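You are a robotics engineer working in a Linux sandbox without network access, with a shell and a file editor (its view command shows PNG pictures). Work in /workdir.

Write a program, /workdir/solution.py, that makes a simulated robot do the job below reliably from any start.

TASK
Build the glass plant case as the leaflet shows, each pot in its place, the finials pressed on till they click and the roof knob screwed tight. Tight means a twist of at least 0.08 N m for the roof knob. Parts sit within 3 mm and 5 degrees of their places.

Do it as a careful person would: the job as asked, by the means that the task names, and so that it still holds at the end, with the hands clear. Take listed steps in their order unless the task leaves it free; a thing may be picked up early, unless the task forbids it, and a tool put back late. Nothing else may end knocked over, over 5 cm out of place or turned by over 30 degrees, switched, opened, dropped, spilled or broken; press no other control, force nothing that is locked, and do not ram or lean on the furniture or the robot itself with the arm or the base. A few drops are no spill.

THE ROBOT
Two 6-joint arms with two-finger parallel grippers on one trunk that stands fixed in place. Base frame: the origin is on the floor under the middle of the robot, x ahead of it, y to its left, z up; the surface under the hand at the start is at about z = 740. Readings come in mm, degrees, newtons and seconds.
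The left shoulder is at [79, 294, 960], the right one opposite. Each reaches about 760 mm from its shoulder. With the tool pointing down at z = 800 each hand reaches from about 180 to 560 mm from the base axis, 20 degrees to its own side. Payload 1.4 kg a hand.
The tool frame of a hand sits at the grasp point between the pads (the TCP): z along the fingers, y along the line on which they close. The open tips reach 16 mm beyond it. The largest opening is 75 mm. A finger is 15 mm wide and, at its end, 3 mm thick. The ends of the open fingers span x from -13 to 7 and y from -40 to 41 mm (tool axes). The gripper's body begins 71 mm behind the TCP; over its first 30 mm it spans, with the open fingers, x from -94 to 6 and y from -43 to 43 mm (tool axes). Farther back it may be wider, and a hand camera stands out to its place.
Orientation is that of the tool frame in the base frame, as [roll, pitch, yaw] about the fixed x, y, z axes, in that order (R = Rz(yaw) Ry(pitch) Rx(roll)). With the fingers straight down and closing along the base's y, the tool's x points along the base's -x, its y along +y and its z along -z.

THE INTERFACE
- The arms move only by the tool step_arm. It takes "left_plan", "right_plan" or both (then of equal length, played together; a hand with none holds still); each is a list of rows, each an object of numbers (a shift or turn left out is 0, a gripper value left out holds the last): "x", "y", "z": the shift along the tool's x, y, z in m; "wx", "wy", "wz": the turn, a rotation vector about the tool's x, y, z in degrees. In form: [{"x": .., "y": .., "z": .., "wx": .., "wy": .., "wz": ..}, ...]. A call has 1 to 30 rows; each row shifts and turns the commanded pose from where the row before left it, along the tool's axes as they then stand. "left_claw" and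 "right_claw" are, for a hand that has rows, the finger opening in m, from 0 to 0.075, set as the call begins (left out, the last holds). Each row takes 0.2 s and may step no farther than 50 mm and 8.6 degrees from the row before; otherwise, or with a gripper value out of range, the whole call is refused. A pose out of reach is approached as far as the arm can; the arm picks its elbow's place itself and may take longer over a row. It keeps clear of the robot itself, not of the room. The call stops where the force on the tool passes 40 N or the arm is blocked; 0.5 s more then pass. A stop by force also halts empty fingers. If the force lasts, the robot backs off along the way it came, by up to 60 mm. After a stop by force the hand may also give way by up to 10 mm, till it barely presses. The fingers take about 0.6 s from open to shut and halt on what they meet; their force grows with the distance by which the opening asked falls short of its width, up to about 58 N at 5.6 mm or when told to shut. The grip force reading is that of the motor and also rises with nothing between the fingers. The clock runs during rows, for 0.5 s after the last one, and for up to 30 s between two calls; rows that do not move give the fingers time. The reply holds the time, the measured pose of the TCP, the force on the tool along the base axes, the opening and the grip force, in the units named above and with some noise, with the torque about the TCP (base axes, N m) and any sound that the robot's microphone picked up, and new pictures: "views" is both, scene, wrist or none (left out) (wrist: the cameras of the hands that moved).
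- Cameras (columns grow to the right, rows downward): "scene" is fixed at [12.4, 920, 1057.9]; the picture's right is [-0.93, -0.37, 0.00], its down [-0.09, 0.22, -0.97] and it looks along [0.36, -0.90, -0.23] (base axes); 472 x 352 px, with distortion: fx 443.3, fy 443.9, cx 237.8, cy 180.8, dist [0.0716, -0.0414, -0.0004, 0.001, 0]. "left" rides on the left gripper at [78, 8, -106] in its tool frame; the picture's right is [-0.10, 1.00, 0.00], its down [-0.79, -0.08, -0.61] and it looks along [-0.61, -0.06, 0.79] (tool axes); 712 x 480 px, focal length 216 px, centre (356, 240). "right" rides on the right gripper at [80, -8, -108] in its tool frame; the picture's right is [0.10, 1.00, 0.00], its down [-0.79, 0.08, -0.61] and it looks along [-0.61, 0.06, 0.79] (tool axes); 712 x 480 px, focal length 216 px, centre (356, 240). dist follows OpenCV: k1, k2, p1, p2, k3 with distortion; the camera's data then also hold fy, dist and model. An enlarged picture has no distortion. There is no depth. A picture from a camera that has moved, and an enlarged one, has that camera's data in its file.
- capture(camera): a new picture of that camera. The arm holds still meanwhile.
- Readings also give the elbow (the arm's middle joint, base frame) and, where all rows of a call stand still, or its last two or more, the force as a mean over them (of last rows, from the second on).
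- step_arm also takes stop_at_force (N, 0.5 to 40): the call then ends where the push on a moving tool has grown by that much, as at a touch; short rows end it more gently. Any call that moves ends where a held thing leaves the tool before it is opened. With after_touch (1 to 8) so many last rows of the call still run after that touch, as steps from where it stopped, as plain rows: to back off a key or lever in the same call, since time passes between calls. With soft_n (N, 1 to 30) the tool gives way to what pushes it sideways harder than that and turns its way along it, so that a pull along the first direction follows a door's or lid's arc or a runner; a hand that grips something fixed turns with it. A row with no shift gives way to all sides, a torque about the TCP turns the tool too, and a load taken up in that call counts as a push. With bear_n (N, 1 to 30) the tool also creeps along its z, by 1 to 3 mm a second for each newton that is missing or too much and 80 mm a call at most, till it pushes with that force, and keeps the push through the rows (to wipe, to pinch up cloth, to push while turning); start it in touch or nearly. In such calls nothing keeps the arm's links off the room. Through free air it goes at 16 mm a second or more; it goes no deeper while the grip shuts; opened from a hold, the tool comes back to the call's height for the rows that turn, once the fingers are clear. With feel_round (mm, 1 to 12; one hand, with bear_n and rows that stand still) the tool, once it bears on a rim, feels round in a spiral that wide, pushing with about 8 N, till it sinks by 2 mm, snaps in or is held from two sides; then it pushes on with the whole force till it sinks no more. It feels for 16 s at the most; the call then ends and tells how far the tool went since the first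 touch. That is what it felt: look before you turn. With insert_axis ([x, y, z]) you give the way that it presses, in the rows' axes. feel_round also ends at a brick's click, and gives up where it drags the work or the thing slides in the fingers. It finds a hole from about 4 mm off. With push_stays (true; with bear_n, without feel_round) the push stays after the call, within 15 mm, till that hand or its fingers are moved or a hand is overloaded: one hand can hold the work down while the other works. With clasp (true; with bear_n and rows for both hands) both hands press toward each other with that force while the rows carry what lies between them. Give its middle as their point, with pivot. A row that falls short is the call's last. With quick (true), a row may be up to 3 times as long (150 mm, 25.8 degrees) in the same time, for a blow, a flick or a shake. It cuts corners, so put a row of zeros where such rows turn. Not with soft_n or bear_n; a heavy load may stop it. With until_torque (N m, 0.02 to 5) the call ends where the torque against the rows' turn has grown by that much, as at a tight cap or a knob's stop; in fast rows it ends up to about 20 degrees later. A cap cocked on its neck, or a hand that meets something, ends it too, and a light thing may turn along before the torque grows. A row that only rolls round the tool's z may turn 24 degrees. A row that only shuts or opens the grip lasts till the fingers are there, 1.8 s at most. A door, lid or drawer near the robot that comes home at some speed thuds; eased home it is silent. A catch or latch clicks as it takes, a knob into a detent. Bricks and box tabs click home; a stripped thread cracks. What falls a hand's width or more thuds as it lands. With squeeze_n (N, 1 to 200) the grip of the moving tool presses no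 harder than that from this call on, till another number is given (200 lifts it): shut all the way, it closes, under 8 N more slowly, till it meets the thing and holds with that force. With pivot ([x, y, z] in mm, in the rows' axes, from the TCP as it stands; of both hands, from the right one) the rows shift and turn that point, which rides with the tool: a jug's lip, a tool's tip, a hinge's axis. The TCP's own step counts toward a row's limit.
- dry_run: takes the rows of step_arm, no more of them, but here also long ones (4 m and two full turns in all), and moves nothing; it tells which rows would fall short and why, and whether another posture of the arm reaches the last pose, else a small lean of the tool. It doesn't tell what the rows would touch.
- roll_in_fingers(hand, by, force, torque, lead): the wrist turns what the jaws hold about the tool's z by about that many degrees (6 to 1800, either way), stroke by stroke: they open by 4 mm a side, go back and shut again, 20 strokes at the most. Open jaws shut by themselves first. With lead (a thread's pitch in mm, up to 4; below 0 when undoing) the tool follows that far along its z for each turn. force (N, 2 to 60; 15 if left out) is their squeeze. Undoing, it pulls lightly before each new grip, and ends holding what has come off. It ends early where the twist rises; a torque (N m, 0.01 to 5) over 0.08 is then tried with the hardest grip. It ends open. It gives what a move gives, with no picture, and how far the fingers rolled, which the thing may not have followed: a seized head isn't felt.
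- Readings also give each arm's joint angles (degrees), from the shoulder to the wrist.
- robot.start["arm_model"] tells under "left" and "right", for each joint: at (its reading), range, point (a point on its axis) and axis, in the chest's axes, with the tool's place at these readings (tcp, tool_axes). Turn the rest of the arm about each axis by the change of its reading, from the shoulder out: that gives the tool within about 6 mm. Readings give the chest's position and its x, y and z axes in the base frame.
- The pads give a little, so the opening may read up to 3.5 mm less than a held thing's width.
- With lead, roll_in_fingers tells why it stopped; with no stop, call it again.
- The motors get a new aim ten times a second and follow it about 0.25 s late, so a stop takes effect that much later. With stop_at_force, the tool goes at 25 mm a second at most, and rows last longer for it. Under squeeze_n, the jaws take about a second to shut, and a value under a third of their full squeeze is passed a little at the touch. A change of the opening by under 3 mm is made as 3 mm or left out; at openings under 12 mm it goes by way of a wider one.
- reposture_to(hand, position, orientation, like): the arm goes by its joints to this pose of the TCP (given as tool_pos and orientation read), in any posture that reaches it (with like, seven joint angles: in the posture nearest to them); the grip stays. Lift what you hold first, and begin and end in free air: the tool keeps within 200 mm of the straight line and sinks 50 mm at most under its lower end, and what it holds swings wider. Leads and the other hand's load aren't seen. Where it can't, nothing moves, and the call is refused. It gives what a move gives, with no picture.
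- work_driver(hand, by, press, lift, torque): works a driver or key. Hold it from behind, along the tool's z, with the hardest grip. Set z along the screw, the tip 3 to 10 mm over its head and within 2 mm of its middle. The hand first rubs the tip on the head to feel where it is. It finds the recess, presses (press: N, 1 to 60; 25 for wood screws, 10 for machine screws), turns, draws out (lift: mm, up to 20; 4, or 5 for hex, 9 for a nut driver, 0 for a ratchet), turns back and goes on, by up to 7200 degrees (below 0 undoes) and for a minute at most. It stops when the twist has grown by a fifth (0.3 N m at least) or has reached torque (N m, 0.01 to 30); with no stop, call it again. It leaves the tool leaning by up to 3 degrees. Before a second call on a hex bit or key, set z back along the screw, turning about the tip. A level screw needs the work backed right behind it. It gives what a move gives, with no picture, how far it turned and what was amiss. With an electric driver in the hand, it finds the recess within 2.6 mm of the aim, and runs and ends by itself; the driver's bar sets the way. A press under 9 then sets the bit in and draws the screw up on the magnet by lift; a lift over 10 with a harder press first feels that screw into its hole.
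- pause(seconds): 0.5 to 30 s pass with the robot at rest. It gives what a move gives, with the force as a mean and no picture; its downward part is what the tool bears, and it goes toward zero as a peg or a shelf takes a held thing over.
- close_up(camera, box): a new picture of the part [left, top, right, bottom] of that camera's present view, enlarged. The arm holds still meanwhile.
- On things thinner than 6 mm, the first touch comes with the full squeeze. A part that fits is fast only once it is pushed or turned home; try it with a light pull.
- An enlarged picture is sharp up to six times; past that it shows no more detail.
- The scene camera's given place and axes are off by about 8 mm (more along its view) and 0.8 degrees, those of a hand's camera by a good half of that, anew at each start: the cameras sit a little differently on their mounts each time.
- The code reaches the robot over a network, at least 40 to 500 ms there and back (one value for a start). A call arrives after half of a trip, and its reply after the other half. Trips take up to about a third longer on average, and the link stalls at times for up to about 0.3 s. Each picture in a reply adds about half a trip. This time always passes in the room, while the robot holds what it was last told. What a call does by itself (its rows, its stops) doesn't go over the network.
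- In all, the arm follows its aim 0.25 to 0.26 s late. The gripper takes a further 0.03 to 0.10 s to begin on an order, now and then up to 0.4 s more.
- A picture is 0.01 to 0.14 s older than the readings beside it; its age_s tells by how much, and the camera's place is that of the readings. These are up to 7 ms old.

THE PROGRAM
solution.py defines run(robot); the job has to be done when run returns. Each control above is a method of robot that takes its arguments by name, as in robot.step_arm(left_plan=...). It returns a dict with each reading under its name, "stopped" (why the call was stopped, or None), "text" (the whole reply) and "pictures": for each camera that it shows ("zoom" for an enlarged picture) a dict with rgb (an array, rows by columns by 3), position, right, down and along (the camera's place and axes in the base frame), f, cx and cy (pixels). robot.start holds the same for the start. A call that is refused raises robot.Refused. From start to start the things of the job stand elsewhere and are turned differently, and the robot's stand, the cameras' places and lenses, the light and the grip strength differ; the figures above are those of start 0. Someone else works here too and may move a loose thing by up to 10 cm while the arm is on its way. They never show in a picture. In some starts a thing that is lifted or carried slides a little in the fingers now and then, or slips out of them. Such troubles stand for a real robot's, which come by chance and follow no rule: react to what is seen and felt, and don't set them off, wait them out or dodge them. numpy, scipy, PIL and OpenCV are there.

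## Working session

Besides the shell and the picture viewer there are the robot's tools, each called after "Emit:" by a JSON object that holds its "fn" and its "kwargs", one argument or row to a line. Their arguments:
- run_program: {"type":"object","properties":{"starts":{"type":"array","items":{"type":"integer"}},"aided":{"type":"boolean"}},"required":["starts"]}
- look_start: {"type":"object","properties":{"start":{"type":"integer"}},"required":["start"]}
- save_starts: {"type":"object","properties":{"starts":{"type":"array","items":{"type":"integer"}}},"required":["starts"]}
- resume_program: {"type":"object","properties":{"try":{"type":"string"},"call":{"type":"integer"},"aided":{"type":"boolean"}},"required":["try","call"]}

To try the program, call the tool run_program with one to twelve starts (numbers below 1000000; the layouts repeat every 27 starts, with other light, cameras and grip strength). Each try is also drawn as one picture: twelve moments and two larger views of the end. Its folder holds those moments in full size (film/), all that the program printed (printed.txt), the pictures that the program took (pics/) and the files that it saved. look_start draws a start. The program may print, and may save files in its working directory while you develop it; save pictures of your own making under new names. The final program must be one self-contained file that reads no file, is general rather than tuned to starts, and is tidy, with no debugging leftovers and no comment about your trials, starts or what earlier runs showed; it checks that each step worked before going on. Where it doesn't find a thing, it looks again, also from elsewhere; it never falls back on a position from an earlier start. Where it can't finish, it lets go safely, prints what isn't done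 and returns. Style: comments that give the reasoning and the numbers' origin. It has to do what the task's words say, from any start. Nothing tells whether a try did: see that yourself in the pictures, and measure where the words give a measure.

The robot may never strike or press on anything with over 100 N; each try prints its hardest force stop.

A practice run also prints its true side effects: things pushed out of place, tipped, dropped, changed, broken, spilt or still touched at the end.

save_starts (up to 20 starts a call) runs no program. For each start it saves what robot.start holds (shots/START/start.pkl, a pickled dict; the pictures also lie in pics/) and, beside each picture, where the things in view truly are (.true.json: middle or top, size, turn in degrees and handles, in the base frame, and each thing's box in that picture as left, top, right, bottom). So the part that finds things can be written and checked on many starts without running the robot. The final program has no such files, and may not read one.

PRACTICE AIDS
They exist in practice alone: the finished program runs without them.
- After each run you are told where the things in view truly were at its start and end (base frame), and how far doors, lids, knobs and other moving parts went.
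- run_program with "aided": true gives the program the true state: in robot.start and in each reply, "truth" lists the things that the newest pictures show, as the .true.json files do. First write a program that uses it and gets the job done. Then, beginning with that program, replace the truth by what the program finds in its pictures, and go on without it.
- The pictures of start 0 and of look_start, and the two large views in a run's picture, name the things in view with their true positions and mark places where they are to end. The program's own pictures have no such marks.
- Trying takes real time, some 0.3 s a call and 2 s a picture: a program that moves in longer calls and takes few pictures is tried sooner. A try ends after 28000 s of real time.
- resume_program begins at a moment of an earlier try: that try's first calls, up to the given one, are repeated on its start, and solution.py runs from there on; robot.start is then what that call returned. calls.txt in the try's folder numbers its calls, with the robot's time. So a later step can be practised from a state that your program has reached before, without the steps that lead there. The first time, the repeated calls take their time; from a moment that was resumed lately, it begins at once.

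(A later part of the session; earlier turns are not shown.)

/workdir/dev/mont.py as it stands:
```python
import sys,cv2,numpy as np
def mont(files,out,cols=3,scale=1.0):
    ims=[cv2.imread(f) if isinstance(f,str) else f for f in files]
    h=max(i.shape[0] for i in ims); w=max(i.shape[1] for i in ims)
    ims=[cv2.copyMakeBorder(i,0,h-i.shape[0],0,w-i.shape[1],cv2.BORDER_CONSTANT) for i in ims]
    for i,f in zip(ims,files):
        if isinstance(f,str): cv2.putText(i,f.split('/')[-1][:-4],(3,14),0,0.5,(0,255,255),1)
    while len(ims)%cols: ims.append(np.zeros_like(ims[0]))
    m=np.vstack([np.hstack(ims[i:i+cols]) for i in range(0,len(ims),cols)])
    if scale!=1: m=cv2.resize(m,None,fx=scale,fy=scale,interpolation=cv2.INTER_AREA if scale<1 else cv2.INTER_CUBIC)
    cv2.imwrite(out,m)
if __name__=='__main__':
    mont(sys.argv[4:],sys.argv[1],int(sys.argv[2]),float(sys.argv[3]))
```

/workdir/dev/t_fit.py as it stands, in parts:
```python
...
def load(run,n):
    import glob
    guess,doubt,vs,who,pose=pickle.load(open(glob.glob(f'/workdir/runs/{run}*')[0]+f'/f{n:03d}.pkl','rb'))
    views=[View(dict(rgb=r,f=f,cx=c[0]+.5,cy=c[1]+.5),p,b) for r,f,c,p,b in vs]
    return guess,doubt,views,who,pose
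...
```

```bash
cd /workdir; cat dev/src/70_plan.py
```

```text
# ---------------------------------------------------------------------------------------------
# Planning: which hand takes a part in which way, and where the plinth has to stand for that
# ---------------------------------------------------------------------------------------------

LIFT = 26  # a part is lifted straight by this much: the holders' holes are 17 mm deep
THREAD = 5.5  # how far the knob sinks as it is screwed on, in about six turns
DETOUR = 0.9  # the cost of putting a part down on the way; an easy hold costs about 0.3


class Seat:
    """A place for a part, on the table or in a `base`.

    entry:  how far above that place the part may first touch what guides it
    aim:    how well it has to be aimed there
    home:   a part that comes to rest lower than this is in; one that rests higher is caught
    guides: the kinds of things in the base that tell best where the place is
    """

    def __init__(self, local, base=None, entry=0.0, aim=0.8, home=3.5, guides=()):
        self.local, self.base = local, base
        self.entry, self.aim, self.home, self.guides = entry, aim, home, guides

    @property
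    def pose(self):
        return self.base.pose @ self.local if self.base else self.local


class Leg:
    """One carry: the arm, its pose in the part's frame, its opening, and the seat with the spin
    about z at which the part arrives there. `choice` is the hold's place in a table of costs."""

    def __init__(self, arm, grip, opening, seat, spin=np.eye(4), choice=None):
        self.arm, self.grip, self.opening = arm, grip, opening
        self.seat, self.spin, self.choice = seat, spin, choice


class Planner(Survey):
    def __init__(self, robot):
        super().__init__(robot)
        plinth = self.plinth
        self.kept_clear = []  # solids over the ways of the plinth and the rack
        self.rack_home = None  # where the rack stood before it was pulled
        self.rng = np.random.default_rng(0)
        self.sockets = [Seat(shift(x, y, 7), plinth, 17, home=6) for x, y in SOCKETS]
        # A pane has to pass the posts' pins, which end 131 mm above the plinth's top.
        groove = functools.partial(Seat, base=plinth, entry=131, home=5, guides=(PLINTH, POST))
        self.grooves = {LONG_PANE: [groove(shift(0, y, 24)) for y in (55, -55)],
                        SHORT_PANE: [groove(flat_pose(x, 0, 24, 90)) for x in (80, -80)]}
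        self.pins = [Seat(shift(x, y, 144), plinth, 11, home=6, guides=(FRAME, POST)) for x, y in SOCKETS]
        self.seats = {GRID: Seat(shift(z=6), plinth, 18, 1.1),
                      FRAME: Seat(shift(z=134), plinth, 21, 1.0, guides=(POST,)),
                      ROOF: Seat(shift(z=138), plinth, 29, 1.1, 3, (FRAME,)),
                      KNOB: Seat(shift(z=199 + THREAD), plinth, 4.5, 0.6, 2.2, (ROOF,))}
        slots = [Seat(pane.local, self.rack, 17, home=6) for pane in self.panes]
        holes = [Seat(post.local, self.stand, 17, home=6) for post in self.posts]
        self.holes = {POST: holes + self.sockets, SHORT_PANE: slots[:2], LONG_PANE: slots[2:]}

    def ease(self, kind, poses, rise, solids=None):
        """Costs [pose, arm, spin, grip] of holding a thing at these poses: for joints near their
        limits, a leaning hand and, if solids are given, little room and a blocked view."""
        poses = np.reshape(poses, (-1, 4, 4))
        spins = kind.spins if lean_of(poses[0]) < 45 else kind.spins[:1]
        tools = poses[:, None, None] @ spins[:, None] @ kind.grips
        path = np.array([tools, tools @ shift(z=-kind.back), raised(tools, rise)])
        costs = []
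        for arm in self.arms:
            q = arm.joints_for(path)
            slack = arm.kin.slack(q).min(0)
            cost = np.where(slack > 1.5, np.exp(-np.abs(slack) / 7), np.inf) + ((180 - lean_of(tools)) / 90) ** 2
            cost[..., kind.exact:] += 0.15
            cost[..., kind.askew] += 0.6
            for opening in np.unique(kind.openings) if solids is not None else ():
                some = np.isfinite(cost) & (kind.openings == opening)
                if some.any():
                    room = self.clearance(arm, q[:, some], opening, solids).reshape(3, -1).min(0)
                    cost[some] += np.where(room > -1, 0.7 * np.exp(-np.abs(room + 1) / 3), np.inf)
                    eyes = place_of(path[1][some], arm.model.given_mount[:3, 3])
                    cost[some] += np.mean([hidden(solids, point, eyes, -1)
                                           for point in apply(poses[0], thinned(kind.shape.hull, 7))], 0)
            costs.append(cost)
        return np.stack(costs, 1)

    def is_free(self, seat):
        return all(norm(thing.pose[:3, 3] - seat.pose[:3, 3]) > 5 for thing in self.things)

    def ground(self, without=()):
        """The things on the table as plain boxes."""
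        return [thing.shape.bounds @ inverse(thing.pose) for thing in self.things
                if not (thing in without or thing.base or thing.lost)]

    def spots(self, thing):
        """Free seats where a part may be put down and taken anew."""
        seats = [seat for seat in self.holes.get(thing.kind, ()) if self.is_free(seat)]
        ground = np.array(self.ground([thing]) + self.kept_clear)
        for stance in thing.kind.stances[:0 if thing.kind in self.holes else 1]:
            x, y, yaw = self.rng.uniform((200, -560, 0), (680, 600, 360), (9000, 3)).T
            poses = flat_pose(x, y, TABLE, yaw) @ stance
            poses = poses[norm(poses[:, :2, 3] - thing.pose[:2, 3], axis=1) > 15]
            for points in ([thing.shape.middle], thing.shape.filling):
                points = apply(poses, points) * [1, 1, 0] + [0, 0, TABLE + 5]
                room = np.array([depth_outside(ground, some) for some in np.swapaxes(points, 0, 1)]).T
                poses = poses[np.minimum(room - 12, self.on_mat(points) - 3).min(1) > 0]
            seats += [Seat(pose, aim=4, home=6) for pose in poses[:200]]
        return seats

    def plan(self, thing, seat, detour=DETOUR, failed=(), held=None):
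        """The next leg towards the seat: straight there, or to a spot where it can be taken in a
        better way or by the other hand. Without a seat, just to any free spot. The legs that have
        `failed` blur the costs, so that they are not tried over and over. `held` is the leg under way."""
        kind, solids = thing.kind, self.solids([thing])

        def costs_at(seat):
            costs = self.ease(kind, seat.pose, max(seat.entry + 12, LIFT), solids)[0]
            for leg in filter(None, failed):
                costs[leg.choice[0], :, leg.choice[2]] += 0.15
            return costs + self.rng.uniform(0, 0.15 * len(failed), costs.shape)

        if held:
            here = np.full((2, kind.fold, len(kind.grips)), np.inf)
            here[held.choice] = 0
        else:
            here = costs_at(Seat(thing.pose))
        start, best = here.min(1), (np.inf,)
        if seat:
            there = costs_at(seat)
            there[..., kind.exact:] = np.inf
            end = there.min(1)
            best = ((start + end).min(), seat, there)

        def by_way_of(costs):
            hold = costs.min(-2)
            onward = (hold + end).min((-2, -1)) if seat else hold.min((-2, -1))
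            # Where no single stop will do, one that gets the part into easy reach is a step ahead.
            return (start + hold).min((-2, -1)) + np.minimum(onward, hold.min((-2, -1)) + 6) + detour

        if not seat or best[0] > start.min() + end.min() + detour:
            spots = self.spots(thing)
            rough = [by_way_of(self.ease(kind, spot.pose, LIFT)[0]) for spot in spots]
            for count, index in enumerate(np.argsort(rough)[:60]):
                costs = costs_at(spots[index])
                best = min(best, (by_way_of(costs), spots[index], costs), key=lambda way: way[0])
                if count >= 8 and best[0] < 5:
                    break
        if not np.isfinite(best[0]):
            raise Trouble("no hand can carry the %s" % thing.name)
        _, seat, there = best
        arm, grip = np.unravel_index((start + there.min(1)).argmin(), start.shape)
        first, last = here[arm, :, grip].argmin(), there[arm, :, grip].argmin()
        return Leg(self.arms[arm], kind.spins[first] @ kind.grips[grip], kind.openings[grip], seat,
                   kind.spins[last] @ inverse(kind.spins[first]), (arm, first, grip))

    def hardest(self, kind, seats):
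        """Of the free seats the one that is hardest to reach: it goes first, while there is room."""
        seats = [seat for seat in seats if self.is_free(seat)]
        costs = self.ease(kind, [seat.pose for seat in seats], seats[0].entry + 12)
        arm = self.ease(kind, [thing.pose for thing in self.things if thing.kind is kind and thing.base is not self.plinth],
                        LIFT).min((0, 2, 3)).argmin()
        return seats[costs[:, arm, :, :kind.exact].min((1, 2)).argmax()]

    def stroke(self, knob):
        """The arm and the tool poses for the longest clockwise turn of the knob. The fingers are
        44 mm off the wrist's axis, so turning takes reach, of which a leaning hand has more. They
        hold deep, since the knob will sink."""
        ways, solids = [], self.solids([knob])
        for arm, lean in itertools.product(self.arms, (0, 15, 30)):
            grip = pinches((0, 0, 18 - THREAD), 7, (lean,))[0] @ shift(x=3)
            tools = knob.pose @ turn(Z_AXIS, -np.arange(0, 540, 6)) @ grip
            q = arm.joints_for(np.array([tools, tools @ shift(z=-KNOB.back)]))
            fine = (arm.kin.slack(q).min(0) > 2) & (self.clearance(arm, q[0], 40, solids) > 1)
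            for first in np.flatnonzero(fine[:60]):
                count = np.logical_and.accumulate(fine[first:first + 26]).sum()
                ways.append((6 * count - 2 * lean, arm, tools[first:first + count]))
        if not ways:
            raise Trouble("no hand can turn the knob")
        return max(ways, key=lambda way: way[0])[1:]

    def rack_site(self):
        """Where the rack has to stand for the farthest pane in it. The wrist lies in the plane of
        a pane that the hand grips, so no lean of the hand helps with one that is out of reach."""
        home = self.rack.pose if self.rack_home is None else self.rack_home
        pane = max(self.family(self.rack)[1:], key=lambda pane: pane.local[1, 3], default=None)
        if not pane:
            return home
        pulls = np.arange(0, 200, 8)
        costs = self.ease(pane.kind, home @ shift(y=-pulls) @ pane.local, LIFT).min((1, 2, 3))
        return home @ shift(y=-pulls[np.argmin(np.maximum(costs, 0.25) + pulls / 500)])

    def swept(self, thing, goal):
        return list(thing.shape.bounds @ inverse(between(thing.pose, goal, np.linspace(0, 1, 8))))

    def in_the_way(self, thing, goal, room=10):
        solids = np.array(self.swept(thing, goal))
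        others = [other for other in self.things if not (other is thing or other.base or other.lost)]
        return [other for other in others
                if depth_outside(solids, apply(other.pose, other.shape.filling) * [1, 1, 0] + [0, 0, TABLE + 5]).min() < room]

    def site_costs(self, sites):
        """How hard the building is with the plinth at each of these poses."""
        total = np.zeros(len(sites))
        jobs = [(POST, self.sockets), *self.grooves.items(), (FINIAL, self.pins)]
        for kind, seats in jobs + [(kind, [self.seats[kind]]) for kind in (FRAME, ROOF, KNOB)]:
            # Panes can't be handed over, and posts only by way of a socket.
            holder = {POST: self.stand, LONG_PANE: self.rack, SHORT_PANE: self.rack}.get(kind)
            extra = np.zeros(2)
            if holder:
                extra[np.argmax([norm(holder.middle[:2] - arm.kin.base) for arm in self.arms])] = 1 if kind is POST else 9
            for seat in seats:
                costs = self.ease(kind.sparse, sites @ seat.local, seat.entry + 12).min((2, 3))
                total += np.minimum((costs + extra).min(1), 9)
        return total

    def best_site(self, stuck):
        """Where the plinth should stand, and the leg that drags it there (None if it does).
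        Things in the way can be put aside, except those that are `stuck`."""
        plinth, now = self.plinth, self.plinth.pose
        x, y, spin = combinations(range(280, 470, 20), range(-60, 260, 24), range(-36, 37, 12))
        sites = flat_pose(x, y, TABLE, yaw_of(now) + spin)
        holders = self.swept(self.rack, self.rack_site())
        holders += [thing.shape.bounds @ inverse(thing.pose) for thing in (self.stand, self.easel)]
        points = apply(sites, plinth.shape.filling[plinth.shape.filling[:, 2] < 5] + (0, 0, 5))
        room, inside = depth_outside(np.array(holders), points).min(1), self.on_mat(points).min(1)

        # Pulled by a wall, the plinth swings round like a trailer; its weight bears about 100 mm
        # from its middle. A hold will do if that swing is about the wanted one.
        holds = (PLINTH.spins[:, None] @ PLINTH.grips).reshape(-1, 4, 4)
        held = place_of(holds, (0, 0, 7))
        lever, way = held @ now[:3, :3].T, apply(sites, held) - apply(now, held)
        before, length = wrapped(bearing(lever) - bearing(way)), norm(lever[:, :2], axis=1)
        decay = np.exp(-norm(way, axis=2) * length / (length ** 2 + 100 ** 2))
        swing = 2 * np.degrees(np.arctan(np.tan(np.radians(before) / 2) * decay)) - before
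        awkward = ((swing - spin[:, None]) / 8) ** 2 + (before / 110) ** 4

        keep = (room > 12) & (inside > -22) & (awkward.min(1) < 1.5)  # the table has a rim beyond the mat
        sites, awkward = sites[keep], awkward[keep]
        costs = (self.site_costs(sites) + gap(now, sites)[0] / 250 + np.exp(-room[keep] / 20)
                 + np.maximum(-inside[keep], 0) / 30)
        best = (self.site_costs(now[None])[0] - 0.7, None)
        here = self.ease(PLINTH, now, 0, self.solids([plinth]))[0].reshape(2, -1)
        for index in np.argsort(costs)[:40]:
            site = sites[index]
            others = self.in_the_way(plinth, site)
            cost = costs[index] + sum(np.inf if other in stuck else 0.3 + other.shape.radius / 100
                                      for other in others)
            if cost < best[0]:
                there = self.ease(PLINTH, site, 0, self.solids([plinth] + others))[0].reshape(2, -1)
                hold = here + there + awkward[index]
                arm, grip = np.unravel_index(hold.argmin(), hold.shape)
                leg = Leg(self.arms[arm], holds[grip], PLINTH.openings[0], Seat(site))
                best = min(best, (cost + hold.min() / 2, leg), key=lambda way: way[0])
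        return best[1]
```

```bash
cd /workdir; cat dev/src/75_hands.py
```

```text
# ---------------------------------------------------------------------------------------------
# Taking and setting down. The last millimetres always go by what the hand's own camera sees of
# the part and of its seat, so that the arm's remaining errors cancel.
# ---------------------------------------------------------------------------------------------

class Hands(Planner):
    def see(self, things, views, doubt, pose=None):
        """Fits things that are fixed to one another; unless that is clear, also with more doubt."""
        shape, blockers = as_one(things), self.blockers(things)
        views = [view.behind(blockers) for view in views]
        best, to_beat = None, 0.5
        for factor in (1, 3, 7):
            fit = fit_pose(shape, things[0].pose if pose is None else pose, factor * doubt, views)
            if fit.good(to_beat):
                best, to_beat = fit.pose, fit.share + 0.06
            if to_beat > 0.9:
                break
        if best is None:
            raise Trouble("the %s is not where it was expected" % things[0].name)
        return best

    def look_again(self, thing, arm=None, like=None):
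        """Looks from well above at a thing on the table. Says whether it had moved."""
        before = thing.pose
        view = self.look_at(thing.middle, thing.shape.radius + 55, self.family(thing), arm and [arm], like)
        merit, seen, _ = self.judge(thing, before, [view], 4)
        thing.put(NOWHERE)
        if merit < 0.75:  # a holder that is off by one hole would still fit quite well
            search = Search([view.behind(self.blockers())], 4, before[:2, 3], [thing.shape.radius + 110] * 2)
            rival = self.guesses(thing, search, thing.kind.stances, 4)[0]
            if rival[0] > merit + 0.08:
                merit, seen, _ = rival
        if merit > 0.45:
            thing.lay(seen)
        elif not self.look_for([thing], before[:3, 3]):
            if not len(thing.kind.grips) or thing is self.plinth:
                thing.put(before)  # what it holds is still to be kept clear of
            raise Trouble("the %s was not found" % thing.name)
        # Of the poses that look alike, the one nearest to the old one is the true one.
        if lean_of(thing.pose) < 45:
            thing.put(min(thing.pose @ thing.kind.spins, key=lambda pose: gap(pose, before)[1]))
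        return norm(place_of(before, thing.shape.middle) - thing.middle) > 8 or gap(before, thing.pose)[1] > 8

    def locate(self, thing, seats=()):
        """Finds a part that is not where it should be: in a hole near by, or on the table."""
        near = self.plinth.middle if thing.lost else thing.middle
        thing.put(NOWHERE)
        seats = [seat for seat in (*seats, *self.holes.get(thing.kind, ()))
                 if seat.base and self.is_free(seat) and norm(seat.pose[:2, 3] - near[:2]) < 150]
        for seat in sorted(seats, key=lambda seat: norm(seat.pose[:2, 3] - near[:2])):
            view = self.look_at(place_of(seat.pose, thing.shape.middle), thing.shape.radius + 30)
            merit, seen, _ = self.judge(thing, seat.pose, [view], 2)
            if merit > 0.6 and gap(seen, seat.pose)[0] < 8:
                return thing.put(seat.pose, seat.base)
        if not self.look_for([thing], near):
            raise Trouble("the %s was not found" % thing.name)

    def withdraw(self, arm, distance, opening, wait=3):
        """Opens the fingers and draws them back along themselves, as far as the arm can."""
        arm.held_width = 0.0
        tools = arm.pose @ shift(z=-np.linspace(0, distance, 8))
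        reached = np.logical_and.accumulate(arm.kin.slack(arm.joints_for(tools)) > -8)
        arm.slide(tools[max(reached.sum() - 1, 0)], stride=20, wait=wait, opening=max(opening, 13))

    def grasp(self, thing, leg):
        """Closes the fingers on a thing. Gives its pose in the tool frame."""
        arm, kind = leg.arm, thing.kind
        self.travel(arm, thing.pose @ leg.grip @ shift(z=-kind.back), opening=leg.opening)
        view = arm.view(thing.middle, thing.shape.radius + 25)
        doubt = table_doubt(thing.pose, view, 1.5)
        if thing.base:
            doubt = np.hstack([doubt, np.diag([0, 0, 0, 0.6, 0.6, 0])])  # it may lean in its hole
        tool = self.see([thing], [view], doubt) @ leg.grip
        if gap(tool, thing.pose @ leg.grip)[0] > 12:
            raise Trouble("the %s has moved" % thing.name)
        try:
            free = arm.force
            if (arm.slide(tool @ shift(z=8 - kind.back), tool, stride=20) or gap(tool, arm.pose)[0] > 9
                    or norm(arm.force - free) > 18):
                raise Trouble("the fingers could not get round the %s" % thing.name)
            arm.settle(tool, within=1.2)
            missed = to_vector(inverse(tool) @ arm.pose)
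            arm.set_fingers(0)
            if not max(kind.width - 4.5, 1) < arm.width < leg.opening - 8 or norm(missed[:3]) > 4:
                raise Trouble("the fingers did not close well on the %s" % thing.name)
        except Trouble:
            self.withdraw(arm, kind.back, leg.opening)
            raise
        arm.held_width = arm.width
        # The pads centre it and square it up; along them it stays as it was.
        return inverse(leg.grip @ from_vector(missed * [1, 0, 1, 0, 1, 0]))

    def take(self, thing, leg):
        """Lifts a part. Fingers that come askew turn it to lie along them, and it is left so."""
        local = self.grasp(thing, leg)
        if thing.kind.askew[leg.choice[2]]:
            self.let_go(leg.arm, thing)
        else:
            thing.local, thing.base = local, leg.arm
            leg.arm.slide(raised(leg.arm.aimed, LIFT + 3), stride=12)

    @staticmethod
    def feet(thing):
        """The corners of a part's foot, in its own frame."""
        x, y, _ = thing.shape.filling.max(0)
        return np.array([(a * x, b * y, 0) for a, b in CORNERS])

    def see_both(self, arm, thing, seat):
        """Looks at the held part and its seat, whole and close up. Gives the seat's pose."""
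        feet = self.feet(thing)
        views = [arm.view(thing.middle, max(thing.shape.radius + 20, 100 if seat.base else 0))]
        if seat.base:
            spots = apply(thing.pose, feet if thing.shape.radius > 76 else [(0, 0, 0)])
            spots = spots[::2] if feet[0, 1] < 5 else spots
            views += [arm.view(spot, 38) for spot in spots if len(spots) < 2 or views[0].shows(spot[None] + 0.0)]
        doubt = doubt_about(thing.pose, arm.pose, [1.2, 0.4, 1.2, 0.6, 1.5, 0.6])
        try:
            thing.put(self.see([thing], views, doubt), arm)
        except Trouble:
            if seat.base:
                raise
        if not seat.base:
            return seat.pose  # on the table it is set down by touch
        guides = [other for other in self.family(seat.base) if other.kind in seat.guides] or [seat.base]
        known = guides[0].pose
        return self.see(guides, views, table_doubt(known, views[0], 1.0)) @ inverse(known) @ seat.pose

    def hover(self, thing, leg):
        """Brings the part over its seat. Gives the pose at which it will be home, as seen from there."""
        arm, seat = leg.arm, leg.seat
        self.travel(arm, raised(seat.pose @ leg.spin, seat.entry + 12) @ inverse(thing.local))
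        for _ in range(3):
            goal = self.see_both(arm, thing, seat) @ leg.spin
            above = raised(goal, seat.entry + 12)
            if norm(apply(above, self.feet(thing)) - apply(thing.pose, self.feet(thing)), axis=1).max() < 9:
                break
            arm.slide(above @ inverse(thing.local))
        return goal

    @staticmethod
    def height(thing, goal):
        return place_of(inverse(goal) @ thing.pose, (0, 0, 0))[2]

    def lower(self, arm, thing, goal, seat):
        """Lowers the part till it rests on something, and gives its height there. The arm is a
        spring of about 2 N per mm, so the way that it lags behind its command tells of a touch
        better than its force reading."""
        feet = apply(thing.local, self.feet(thing))
        tool = goal @ inverse(thing.local)
        arm.slide(raised(tool, seat.entry + 4))
        arm.settle(raised(tool, seat.entry + 4), feet, seat.aim)
        free, height, weight = min(arm.lag, 1), self.height(thing, goal), arm.force[2]
        while height > -4:
            # Short steps, so that being caught costs 25 N at most.
            step = np.clip(height + 6 - (arm.lag - free), 4, 9 if height > seat.entry - 32 else 13)
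            stopped = arm.nudge(raised(tool, height), feet.mean(0), 0.4, step)
            before, height = height, self.height(thing, goal)
            slight = 2.5 if arm.force[2] - weight > 9 else 4.5 if before - height < 0.6 * step else 8
            if stopped or arm.lag - free > slight:
                break
        return height

    def press_on(self, thing, leg):
        """Grips a part where it sits and pushes harder and harder, till the click or to about 30 N.
        The wrist gives way under the push, so the tool is steered back to its line at each step."""
        arm = leg.arm
        foot = self.grasp(thing, leg)[:3, 3]
        tool, free = arm.pose, min(arm.force[2], 3)
        arm.held_width, arm.clicked = 0.0, False
        for _ in range(14):
            if (arm.clicked or arm.force[2] - free > 28
                    or arm.nudge(raised(tool, arm.pose[2, 3] - tool[2, 3]), foot, 0.7, 4)):
                break
        self.let_go(arm, thing)

    def screw_on(self, knob):
        """Turns the knob stroke by stroke till it binds. Squeezing with 35 N, the pads slip on it at
        about 0.5 N m, which spares the thread; 0.2 N m stands clear of the reading's noise and is
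        well over the 0.08 N m that count as tight."""
        arm, tools = self.stroke(knob)
        local = self.grasp(knob, Leg(arm, inverse(knob.pose) @ tools[0], KNOB.openings[0], None))
        axis = shift(*place_of(arm.pose @ local, (0, 0, 18)))
        tools = axis @ turn(Z_AXIS, -6 * np.arange(len(tools))) @ inverse(axis) @ arm.aimed
        arm.held_width, friction, tight = 0.0, None, False
        for _ in range(600 // len(tools)):  # ten turns
            arm.set_fingers(0, squeeze_n=35)
            if arm.width < KNOB.width - 6:
                break
            if arm.follow(arm.joints_for(raised(tools, -2.5)), 45, until_torque=0.25):
                # A stop takes the strain off, so the twist is put on once more to be read at rest.
                arm.slide(axis @ turn(Z_AXIS, -9) @ inverse(axis) @ arm.pose, stride=12)
            friction = np.clip(arm.twist, 0, 0.15) if friction is None else friction
            tight = arm.twist - friction > 0.2
            if tight:
                break
            arm.follow(arm.joints_for(tools[gap(tools, arm.pose)[1].argmin()::-1]), 45, 3, opening=35)
        self.let_go(arm, knob)
        if not tight:
            raise Trouble("the knob did not get tight")
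        knob.put(raised(self.seats[KNOB].pose, -THREAD), self.plinth)

    def let_go(self, arm, thing):
        """Takes the strain off the arm first, or it would spring against the part."""
        arm.slide(raised(arm.pose, -1))
        self.withdraw(arm, thing.kind.back, max(arm.width, thing.kind.width) + 9)

    def check_seated(self, arm, thing, goal):
        """Looks whether the part has stayed where it was let go."""
        view = arm.view(thing.middle, thing.shape.radius + 25)
        doubt = np.hstack([table_doubt(goal, view, 1.0, 0.5), np.diag([0, 0, 0, 0.6, 0.6, 0])])
        seen = self.see([thing], [view], doubt, goal)
        off = place_of(seen, thing.shape.middle) - place_of(goal, thing.shape.middle)
        ray = unit(thing.middle - view.eye)
        off -= 0.6 * (off @ ray) * ray  # one picture tells the distance least well
        if norm(off[:2]) > 2.8 or abs(off[2]) > 4 or lean_of(inverse(goal) @ seen) > 4:
            thing.put(seen, thing.base)
            raise Trouble("the %s does not sit in its place" % thing.name)

    def set_down(self, thing, leg):
        arm, seat = leg.arm, leg.seat
        # If the seen place does not take it, places round that are tried.
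        for x, y in ((0, 0), (0, 0), (1.2, 0), (-1.2, 0), (0, 1.2), (0, -1.2)):
            goal = shift(x, y) @ self.hover(thing, leg)
            arm.clicked = False
            height = self.lower(arm, thing, goal, seat)
            if thing.kind is KNOB and seat.base:  # it drops so little that only a picture can tell
                height = self.height(thing, self.see_both(arm, thing, seat))
            if height < seat.home:
                break
            arm.slide(raised(goal, seat.entry + 12) @ inverse(thing.local), stride=15)
        else:
            raise Trouble("the %s does not go in" % thing.name)
        thing.put(seat.pose @ leg.spin, seat.base)
        self.let_go(arm, thing)
        if seat.base and seat not in self.pins:  # a finial's click is yet to come
            self.check_seated(arm, thing, goal)
```

```bash
cd /workdir; cat dev/src/80_job.py; cat dev/xdev.py
```

```text
# ---------------------------------------------------------------------------------------------
# The job, in the leaflet's order
# ---------------------------------------------------------------------------------------------

class Job(Hands):
    def fetch(self, thing, seat, detour, failed):
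        """Looks once more where a part is, and picks it up for its next leg."""
        if thing.lost:
            self.locate(thing)
        leg = self.plan(thing, seat, detour, failed)
        like = leg.arm.joints_for(thing.pose @ leg.grip @ shift(z=-100))
        if self.look_again(thing.base or thing, leg.arm, like):
            leg = self.plan(thing, seat, detour, failed)
        self.leg = leg
        self.take(thing, leg)

    def recover(self, thing, troubles):
        """After trouble with a part: gets the hand into free air and finds out how things stand."""
        leg = self.leg
        if thing.base in self.arms and leg.arm.slipped:
            thing.put(thing.pose)
            self.withdraw(leg.arm, thing.kind.back, leg.opening, 1)
            self.locate(thing, [leg.seat])
        elif thing.base in self.arms:
            if leg.seat.base:
                depth = leg.seat.entry + 12 - self.height(thing, leg.seat.pose)
                if depth > 3 and norm(thing.pose[:2, 3] - leg.seat.pose[:2, 3]) < 20:
                    leg.arm.slide(raised(leg.arm.pose, depth), stride=15)
                self.look_again(leg.seat.base)
        elif thing.base and troubles > 1:
            self.look_again(thing.base)
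            self.locate(thing, [leg.seat] if leg else [])

    def carry(self, thing, seat):
        """Brings a part to its seat, by as many legs as it takes; with no seat, out of the way."""
        self.leg, legs, failed, upset = None, 0, [], False
        while legs < 7:
            try:
                if upset:
                    upset = False
                    self.recover(thing, len(failed))
                detour = DETOUR * (1 + legs)
                if thing.base in self.arms:
                    self.leg = self.plan(thing, seat, detour, failed, self.leg)
                else:
                    self.fetch(thing, seat, detour, failed)
                if thing.base in self.arms:
                    self.set_down(thing, self.leg)
                    if self.leg.seat is seat or not seat:
                        return
                legs += 1
            except Trouble:
                failed, upset = failed + [self.leg], True
                if len(failed) > 5:
                    raise
        raise Trouble("the %s could not be brought to its place" % thing.name)

    def clear_way(self, thing, goal, stuck):
        """Puts aside what is in a thing's way. What cannot be moved is added to `stuck`."""
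        self.kept_clear = self.swept(thing, goal) + self.swept(self.rack, self.rack_site())
        for other in self.in_the_way(thing, goal):
            if other not in stuck:
                try:
                    self.plan(other, None)
                except Trouble:
                    stuck.append(other)
                    return False
                self.carry(other, None)
        return True

    def drag(self, thing, handle, leg):
        """Slides a thing over the table to the leg's seat, by a handle that is part of it."""
        arm = leg.arm
        local = self.grasp(handle, leg) @ inverse(handle.pose) @ thing.pose
        try:
            tool = leg.seat.pose @ inverse(local)
            arm.slide(tool, stride=16)
            # The soft arm trails by the friction's pull, which is made up for.
            arm.slide(shift(*np.clip(tool[:2, 3] - arm.pose[:2, 3], -25, 25)) @ arm.aimed, stride=10)
        finally:
            thing.lay(arm.pose @ local)
            arm.held_width = 0.0
            self.let_go(arm, handle)
        self.look_again(thing, arm)

    def site_plinth(self):
        plinth, stuck = self.plinth, [self.rack, self.stand, self.easel]
        for _ in range(8):
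            leg = self.best_site(stuck)
            if not leg:
                break
            try:
                if self.clear_way(plinth, leg.seat.pose, stuck) and not self.look_again(plinth, leg.arm):
                    self.drag(plinth, plinth, leg)
            except Trouble:
                if any(map(self.carried, self.arms)):
                    raise
        self.kept_clear = self.swept(self.rack, self.rack_site())
        self.front = 1 if plinth.pose[0, 1] > 0 else -1

    def site_rack(self):
        """Pulls the rack into reach by its first pane, and takes it back when the far panes are out."""
        rack = self.rack
        for _ in range(4):
            site = self.rack_site()
            away = 0 if self.rack_home is None else gap(self.rack_home, rack.pose)[0]
            ahead = (inverse(site) @ rack.pose)[1, 3]
            if ahead < 6 and (away < 30 or ahead > -12):
                return
            try:
                self.clear_way(rack, site, [self.plinth, self.stand, self.easel])
                if self.look_again(rack):
                    continue
                pane = min(self.family(rack)[1:], key=lambda pane: pane.local[1, 3])
                costs = self.ease(pane.kind, [pane.pose, site @ pane.local], 0, self.solids([pane]))
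                here = self.ease(pane.kind, site @ pane.local, 0, self.solids(self.family(rack)))[0]
                arm, spin, grip = np.unravel_index((costs[0] + here).argmin(), here.shape)
                self.rack_home = rack.pose if self.rack_home is None else self.rack_home
                self.drag(rack, pane, Leg(self.arms[arm], pane.kind.spins[spin] @ pane.kind.grips[grip],
                                          pane.kind.openings[grip], Seat(site)))
            except Trouble:
                if any(map(self.carried, self.arms)):
                    raise

    def plant(self, colour):
        """The leaflet shows the case with a long side to the front, which is the one nearer to the
        robot: orange and blue stand at the back, orange and yellow on the left."""
        x, y = {"orange": (-36, 22), "blue": (36, 22), "yellow": (-36, -22), "white": (36, -22)}[colour]
        seat = Seat(shift(self.front * x, self.front * y, 6), self.plinth, 14, 1.0, 6)
        self.carry(next(pot for pot in self.pots if colour in pot.name), seat)

    def fit_next(self, things, seats):
        """Takes the part that is easiest to get at to the hardest of the free seats."""
        loose = [thing for thing in things if thing.base is not self.plinth]
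        thing = min(loose, key=lambda thing: min(norm(thing.middle - (*arm.kin.base, TABLE)) for arm in self.arms))
        seat = self.hardest(thing.kind, seats)
        self.carry(thing, seat)
        return thing, seat

    def fit_pane(self, panes):
        self.site_rack()
        self.fit_next(panes, self.grooves[panes[0].kind])

    def fit_finial(self):
        """The leaning hand that brings a finial is too soft to press it home, so it is gripped
        anew from above."""
        finial, pin = self.fit_next(self.finials, self.pins)
        failed = []
        while not self.leg.arm.clicked:
            if len(failed) > 3:
                raise Trouble("a finial did not click")
            self.leg = self.plan(finial, pin, np.inf, failed)
            failed.append(self.leg)
            try:
                self.press_on(finial, self.leg)
            except Trouble:
                self.look_again(self.plinth)
                self.locate(finial, [pin])
                if not finial.base:
                    self.carry(finial, pin)

    def fit_knob(self):
        seat = self.seats[KNOB]
        for last_chance in (False, False, True):
            if not self.knob.base:
                self.carry(self.knob, seat)
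            try:
                return self.screw_on(self.knob)
            except Trouble:
                if last_chance:
                    raise
                self.look_again(self.plinth)
                self.locate(self.knob, [seat])

    def stand_down(self):
        """Puts down what a hand still holds, and takes both hands clear."""
        for arm in sorted(self.arms, key=lambda arm: arm.parked):
            held = self.carried(arm)
            with contextlib.suppress(Trouble):
                if held:
                    self.carry(held, None)
            with contextlib.suppress(Trouble):
                if self.carried(arm):
                    self.abandon(arm, held)
                self.park(arm)

    def abandon(self, arm, thing):
        """Lowers a part that nothing will take till it rests on what is below, and leaves it there."""
        arm.slide(raised(arm.pose, TABLE - apply(thing.pose, thing.shape.hull)[:, 2].min() - 5), stop_at_force=8)
        thing.put(thing.pose)
        self.let_go(arm, thing)

    def steps(self):
        yield "finding the parts", self.survey
        yield "bringing the plinth within reach", self.site_plinth
        yield "the grid", functools.partial(self.carry, self.grid, self.seats[GRID])
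        for colour in POT_COLOURS:
            yield "the %s pot" % colour, functools.partial(self.plant, colour)
        for _ in range(4):
            yield "the posts", functools.partial(self.fit_next, self.posts, self.sockets)
        # The long panes stand behind the short ones, which are needed to move the rack by.
        for panes in (self.panes[2:], self.panes[2:], self.panes[:2], self.panes[:2]):
            yield "the panes", functools.partial(self.fit_pane, panes)
        yield "the frame", functools.partial(self.carry, self.frame, self.seats[FRAME])
        for _ in range(4):
            yield "the finials", self.fit_finial
        yield "the roof", functools.partial(self.carry, self.roof, self.seats[ROOF])
        yield "the knob", self.fit_knob


def run(robot):
    job = Job(robot)
    steps = list(job.steps())
    try:
        while steps:
            steps[0][1]()
            del steps[0]
    except (Trouble, robot.Refused) as trouble:
        print("Stopped, because %s. Not done: %s." % (trouble, ", ".join(dict(steps))))
    job.stand_down()


# ======================= development harness (never in the final file) =======================
import pickle,time,os,traceback,json
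np.set_printoptions(precision=2,suppress=True,linewidth=200)
CFG=json.load(open('/workdir/dev/cfg.json'))
T0=time.time(); LOGF=open('trace.txt','w'); PICS=[0]
def log(*a): print('[%d %.0fs]'%(Proxy.calls,time.time()-T0),*a,file=LOGF,flush=True)
class Proxy:
    calls=0
    def __init__(s,robot,start): s.robot,s.start,s.Refused=robot,start,robot.Refused
    def __getattr__(s,name):
        f=getattr(s.robot,name)
        def call(**k):
            r=f(**k); Proxy.calls+=1; Proxy.last=r
            extra=[l for l in r['text'].split('\n') if not l.startswith(('left_','right_','clock','chest','left joints','right joints','stops so far'))] if name!='close_up' else []
            if r.get('stopped') or extra: log('  !',name,r.get('stopped'),extra)
            return r
        return call
def state(job):
    ref=lambda b:None if b is None else ('arm',job.arms.index(b)) if b in job.arms else ('thing',job.things.index(b))
    return dict(things=[(t.name,t.local,ref(t.base)) for t in job.things],arms=[(a.model.errors,a.aim,a.q,a.width,a.parked) for a in job.arms],
        attrs={k:v for k,v in vars(job).items() if k in('mat','barred','kept_clear','front','rack_home')},start=job.arms[0].robot.start,calls=Proxy.calls)
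def restore(job,st):
    for t,(n,l,b) in zip(job.things,st['things']): t.name,t.local,t.base=n,l,(None if b is None else (job.arms if b[0]=='arm' else job.things)[b[1]])
    for a,v in zip(job.arms,st['arms']): a.model.errors,a.aim,a.q,a.width,a.parked=v
    vars(job).update(st['attrs'])
def drawn(view,shape,T):
    img=np.ascontiguousarray(view.rgb[:,:,::-1]); E=visible_edges(shape,T,view)
    if len(E):
        px,n,_=edge_slopes(view,T,E); o,f=view.edge_offsets(px,n,2)
        for (u,v),ok in zip(px,f&(abs(o)<1.1)): cv2.circle(img,(int(round(u*8)),int(round(v*8))),7,(255,0,255) if ok else (255,255,0),-1,cv2.LINE_AA,3)
    return img
_fit=fit_pose; WHO=['']
def fit_pose(shape,guess,doubt,views,rough=True):
    f=_fit(shape,guess,doubt,views,rough)
    if WHO[0]:
        PICS[0]+=1; d=shift(*guess[:3,3]); d=to_vector(inverse(d)@f.pose@inverse(guess)@d)
        log('   fit#%d'%PICS[0],WHO[0],'sh %.2f n %d su %.1f'%(f.share,f.count,f.surprise),'d',d,'sd',f.spread)
        cv2.imwrite('f%03d.jpg'%PICS[0],np.hstack([drawn(v,shape,f.pose) for v in views]))
        if CFG.get('keep'): pickle.dump((guess,doubt,[(v.rgb,v.f,v.centre,v.pose,v.blockers) for v in views],WHO[0],f.pose),open('f%03d.pkl'%PICS[0],'wb'))
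    return f
def wrap(cls,name,before=None,after=None):
    f=getattr(cls,name)
    def g(self,*a,**k):
        if before: before(self,*a,**k)
        try: r=f(self,*a,**k)
        finally:
            if name=='see': WHO[0]=''
        if after: after(self,r,*a,**k)
        return r
    setattr(cls,name,g)
def _leg(s,l,t=None,*a,**k):
    if l is None: return log(' no leg')
    t=t if isinstance(t,Thing) else s.plinth; A=t.pose@l.grip; B=l.seat.pose@l.spin@l.grip
    log(' leg',t.name,l.arm.hand,'from',A[:3,3].round(),'lean %.0f'%(180-lean_of(A)),'to',B[:3,3].round(),'lean %.0f'%(180-lean_of(B)),l.seat.base.name if l.seat.base else 'table')
wrap(Job,'plan',after=_leg); wrap(Job,'best_site',after=_leg)
wrap(Job,'see',before=lambda s,things,*a,**k:WHO.__setitem__(0,things[0].name+('(held)' if things[0].base in s.arms else '')))
wrap(Job,'lower',after=lambda s,h,arm,*a:log('  lowered h %.1f lag %.1f'%(h,arm.lag),'F',arm.force))
wrap(Job,'look_at',after=lambda s,v,p,*a,**k:log('  look',np.round(p)))
wrap(Job,'find',after=lambda s,r,things,*a:log(' find',things[0].name,r,*[np.round(t.middle[:2]) for t in things]))
wrap(Job,'judge',after=lambda s,r,t,g,views,*a:len(views)==1 and r[0]>.3 and log('    judge',t.name,'%.2f'%r[0],r[1][:3,3],r[2]))
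_tr=Trouble.__init__
class Halt(Exception): pass
NTR=[0]
def _trouble(s,*a):
    log('  TROUBLE',*a); _tr(s,*a); NTR[0]+=1
    if NTR[0]>=CFG.get('halt',999): raise Halt(*a)
Trouble.__init__=_trouble
def _play(a,r,rows,opening=None,**k):
    if CFG.get('moves'): log('      mv',len(rows),'at',a.pose[:3,3],'lag',a.pose[:3,3]-a.aimed[:3,3],'rot %.1f'%gap(a.pose,a.aimed)[1],'F',a.force,'w',a.width)
wrap(Arm,'play',after=_play)
def run(robot):
    st=pickle.load(open(CFG['ck'],'rb')) if CFG.get('ck') and robot.start['clock']>0 else None

    log('begin',time.strftime('%H:%M:%S'))
    job=Job(Proxy(robot,st['start'] if st else robot.start)); first=0
    if st: restore(job,st); Proxy.calls=st['calls']; first=st['step']
    try:
        for i,(name,step) in enumerate(list(job.steps())+[('end',lambda:None)]):
            if i<first: continue
            pickle.dump(dict(state(job),step=i),open('ck%02d.pkl'%i,'wb')); log('STEP',i,name)
            if i>=CFG.get('until',99): break
            if CFG.get('extra') and i==CFG.get('extra_at',first): exec(open(CFG['extra']).read(),dict(globals(),job=job)); break
            step()
        print('reached step',i,'calls',Proxy.calls,'real %.0f'%(time.time()-T0),'cpu %.0f'%time.process_time())
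    except Exception: print('step',i,name,'call',Proxy.calls,traceback.format_exc()[-700:])
```

```bash
cd /workdir; cat dev/lib.py dev/layouts.py dev/t_site.py dev/cfg.py dev/build.py; ls shots/0 shots/0/pics; python3 -c "
import json
d=json.load(open('shots/5/pics/000_scene.true.json'))
for t in (d if isinstance(d,list) else d['things']): print(t)
" | cut -c1-260; ls runs
```

```text
import os,glob
os.environ.setdefault('OMP_NUM_THREADS','1'); os.environ.setdefault('OPENBLAS_NUM_THREADS','1')
import pickle,sys,time
sys.path.insert(0,'/workdir/dev')
for f in sorted(glob.glob('/workdir/dev/src/[0-8]*.py')): exec(compile(open(f).read(),f,'exec'))
from mont import mont
np.set_printoptions(precision=2,suppress=True,linewidth=200)
def load_ck(run,step,cls=None,robot=None):
    st=pickle.load(open(glob.glob(f'/workdir/runs/{run}*')[0]+f'/ck{step:02d}.pkl','rb'))
    class R: start=st['start']
    job=(cls or Job)(robot(st['start']) if robot else R)
    for t,(n,l,b) in zip(job.things,st['things']): t.name,t.local,t.base=n,l,(None if b is None else (job.arms if b[0]=='arm' else job.things)[b[1]])
    for a,v in zip(job.arms,st['arms']): a.model.errors,a.aim,a.q,a.width,a.parked=v
    vars(job).update(st['attrs']); return job
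def plan_picture(job,name='/tmp/plan.png',extra=()):
    img=np.full((700,1300,3),255,np.uint8); px=lambda p:np.int32(np.c_[650-p[:,1],830-p[:,0]])
    cv2.polylines(img,[px(job.mat)],True,(0,160,0))
    for t,T,c in [(t,t.pose,(0,0,0)) for t in job.things if not t.lost]+list(extra):
        p=px(apply(T,t.shape.hull)); cv2.polylines(img,[cv2.convexHull(p)],True,c); cv2.putText(img,t.name[:6],tuple(p.mean(0).astype(int)-(20,0)),0,.4,(200,0,0))
    cv2.imwrite(name,img)
import json,glob,numpy as np
def truth(s):
    out={}
    for f in sorted(glob.glob(f'/workdir/shots/{s}/pics/*.true.json')):
        d=json.load(open(f)); d=d if isinstance(d,list) else d.get('things',d)
        for t in d:
            key=(t['name'],tuple(np.round(t['centre'])))
            out[key]=t
    return list(out.values())
if __name__=='__main__':
    for s in range(27):
        T=truth(s); g=lambda n:[t for t in T if n in t['name']]
        f=lambda t:'%d,%d'%tuple(t['centre'][:2])
        ft=lambda t:f(t)+'/%d'%t['yaw']
        po=sorted(g('post'),key=lambda t:t['centre'][0]); pa=sorted(g('pane'),key=lambda t:t['centre'][0])
        print(s,'PL',*map(ft,g('plinth')),'GR',*map(ft,g('grid')),'FR',*map(ft,g('frame')),'RF',*map(ft,g('roof')),'PO',f(po[0]),ft(po[-1]),'PA',f(pa[0]),ft(pa[-1]),'pots',*map(f,g('thumb')))
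from t_sur import *
b=bench(3,Planner); b.rack.put(flat_pose(450,330,740,-90)); b.stand.put(flat_pose(500,-330,740,-90))
xs=np.arange(460,279,-30); ys=np.arange(240,-41,-35)
for yaw in (90,60,45,30,0,-30,-60):
    t=time.time(); x,y=combinations(xs,ys); c=b.site_costs(flat_pose(x,y,740,yaw)).reshape(len(xs),-1)
    print('yaw',yaw,'y',ys,round(time.time()-t,1))
    for xx,r in zip(xs,c): print(xx,' '.join('%5.1f'%v for v in r))
"""python3 dev/cfg.py key=value ... : writes cfg.json and builds the dev program. ck=RUN:STEP resumes"""
import sys,json,subprocess,pickle,glob
c={}
for a in sys.argv[1:]:
    k,v=a.split('=')
    if k=='ck':
        r,s=v.split(':'); d=glob.glob(f'/workdir/runs/{r}*')[0]; v=f'{d}/ck{int(s):02d}.pkl'; print('try',d.split('/')[-1],'call',pickle.load(open(v,'rb'))['calls'])
    c[k]=int(v) if v.isdigit() else v
json.dump(c,open('/workdir/dev/cfg.json','w')); subprocess.run(['python3','/workdir/dev/build.py','/workdir/dev/xdev.py'],check=True)
"""python3 dev/build.py [extra files...] : concatenates dev/src/[0-8]*.py and the extras into solution.py"""
import glob,sys
files=sorted(glob.glob('/workdir/dev/src/[0-8]*.py'))+sys.argv[1:]
open('/workdir/solution.py','w').write(''.join(open(f).read() for f in files))
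compile(open('/workdir/solution.py').read(),'solution.py','exec')
shots/0:
pics
start.pkl

shots/0/pics:
000_left.json
000_left.png
000_left.true.json
000_right.json
000_right.png
000_right.true.json
000_scene.json
000_scene.png
000_scene.true.json
{'name': 'case plinth', 'centre': [475.0, 198.0, 752.0], 'size': [196.0, 146.0, 24.0], 'yaw': -102.0, 'tilt': 0, 'foot_top_z': [740.0, 764.0], 'box': [186, 191, 274, 238]}
{'name': 'pot grid', 'centre': [326.0, 422.0, 758.0], 'size': [139.0, 89.0, 36.0], 'yaw': -81.0, 'tilt': 0, 'foot_top_z': [740.0, 776.0], 'box': [210, 247, 269, 293]}
{'name': 'orange thumb pot', 'centre': [294.0, 140.0, 773.0], 'size': [38.0, 38.0, 66.0], 'yaw': 170.0, 'tilt': 0, 'foot_top_z': [740.0, 806.0], 'box': [294, 200, 309, 226]}
{'name': 'blue thumb pot', 'centre': [420.0, 555.0, 773.0], 'size': [38.0, 38.0, 66.0], 'yaw': 156.0, 'tilt': 0, 'foot_top_z': [740.0, 806.0], 'box': [160, 263, 179, 294]}
{'name': 'yellow thumb pot', 'centre': [432.0, 439.0, 773.0], 'size': [38.0, 38.0, 66.0], 'yaw': -100.0, 'tilt': 0, 'foot_top_z': [740.0, 806.0], 'box': [188, 236, 204, 265]}
{'name': 'white thumb pot', 'centre': [523.0, 571.0, 773.0], 'size': [38.0, 38.0, 66.0], 'yaw': 126.0, 'tilt': 0, 'foot_top_z': [740.0, 806.0], 'box': [116, 253, 135, 283]}
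{'name': 'corner post', 'centre': [372.0, -199.0, 819.0], 'size': [16.0, 16.0, 148.0], 'yaw': -124.0, 'tilt': 0, 'foot_top_z': [745.0, 893.0], 'box': [314, 132, 323, 171]}
{'name': 'corner post', 'centre': [410.0, -225.0, 819.0], 'size': [16.0, 16.0, 148.0], 'yaw': -124.0, 'tilt': 0, 'foot_top_z': [745.0, 893.0], 'box': [306, 128, 315, 167]}
{'name': 'corner post', 'centre': [449.0, -250.0, 819.0], 'size': [16.0, 16.0, 148.0], 'yaw': -124.0, 'tilt': 0, 'foot_top_z': [745.0, 893.0], 'box': [298, 125, 306, 163]}
{'name': 'corner post', 'centre': [487.0, -276.0, 819.0], 'size': [16.0, 16.0, 148.0], 'yaw': -124.0, 'tilt': 0, 'foot_top_z': [745.0, 893.0], 'box': [291, 140, 298, 159]}
{'name': 'short pane', 'centre': [520.0, 424.0, 799.0], 'size': [101.0, 3.0, 108.0], 'yaw': -82.0, 'tilt': 2, 'foot_top_z': [745.0, 853.0], 'box': [156, 199, 178, 251]}
{'name': 'short pane', 'centre': [555.0, 429.0, 799.0], 'size': [101.0, 3.0, 108.0], 'yaw': -82.0, 'tilt': 2, 'foot_top_z': [745.0, 853.0], 'box': [142, 196, 166, 248]}
{'name': 'long pane', 'centre': [591.0, 434.0, 799.0], 'size': [151.0, 3.0, 108.0], 'yaw': -82.0, 'tilt': 2, 'foot_top_z': [745.0, 853.0], 'box': [122, 191, 158, 250]}
{'name': 'long pane', 'centre': [627.0, 439.0, 799.0], 'size': [151.0, 3.0, 108.0], 'yaw': -82.0, 'tilt': 2, 'foot_top_z': [745.0, 853.0], 'box': [108, 188, 146, 247]}
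{'name': 'top frame', 'centre': [351.0, -11.0, 745.0], 'size': [184.0, 134.0, 10.0], 'yaw': 173.0, 'tilt': 0, 'foot_top_z': [740.0, 750.0], 'box': [264, 181, 340, 214]}
{'name': 'glazed roof', 'centre': [532.0, -17.0, 775.0], 'size': [144.0, 94.0, 71.0], 'yaw': -90.0, 'tilt': 0, 'foot_top_z': [740.0, 811.0], 'box': [225, 164, 272, 195]}
003_start6
004_start4
005_start6
006_start3
007_start3
007_start30
008_start3
009_start3
010_start3
011_start12
011_start3
012_start26
012_start3
012_start9
013_start0
013_start1
013_start10
013_start11
013_start13
013_start14
013_start2
013_start4
013_start5
013_start6
013_start7
013_start8
014_start0
015_start0
016_start0
017_start0
018_start15
019_start0
020_start0
021_start0
022_start0
023_start0
024_start0
025_start0
026_start0
027_start0
028_start0
029_start0
```

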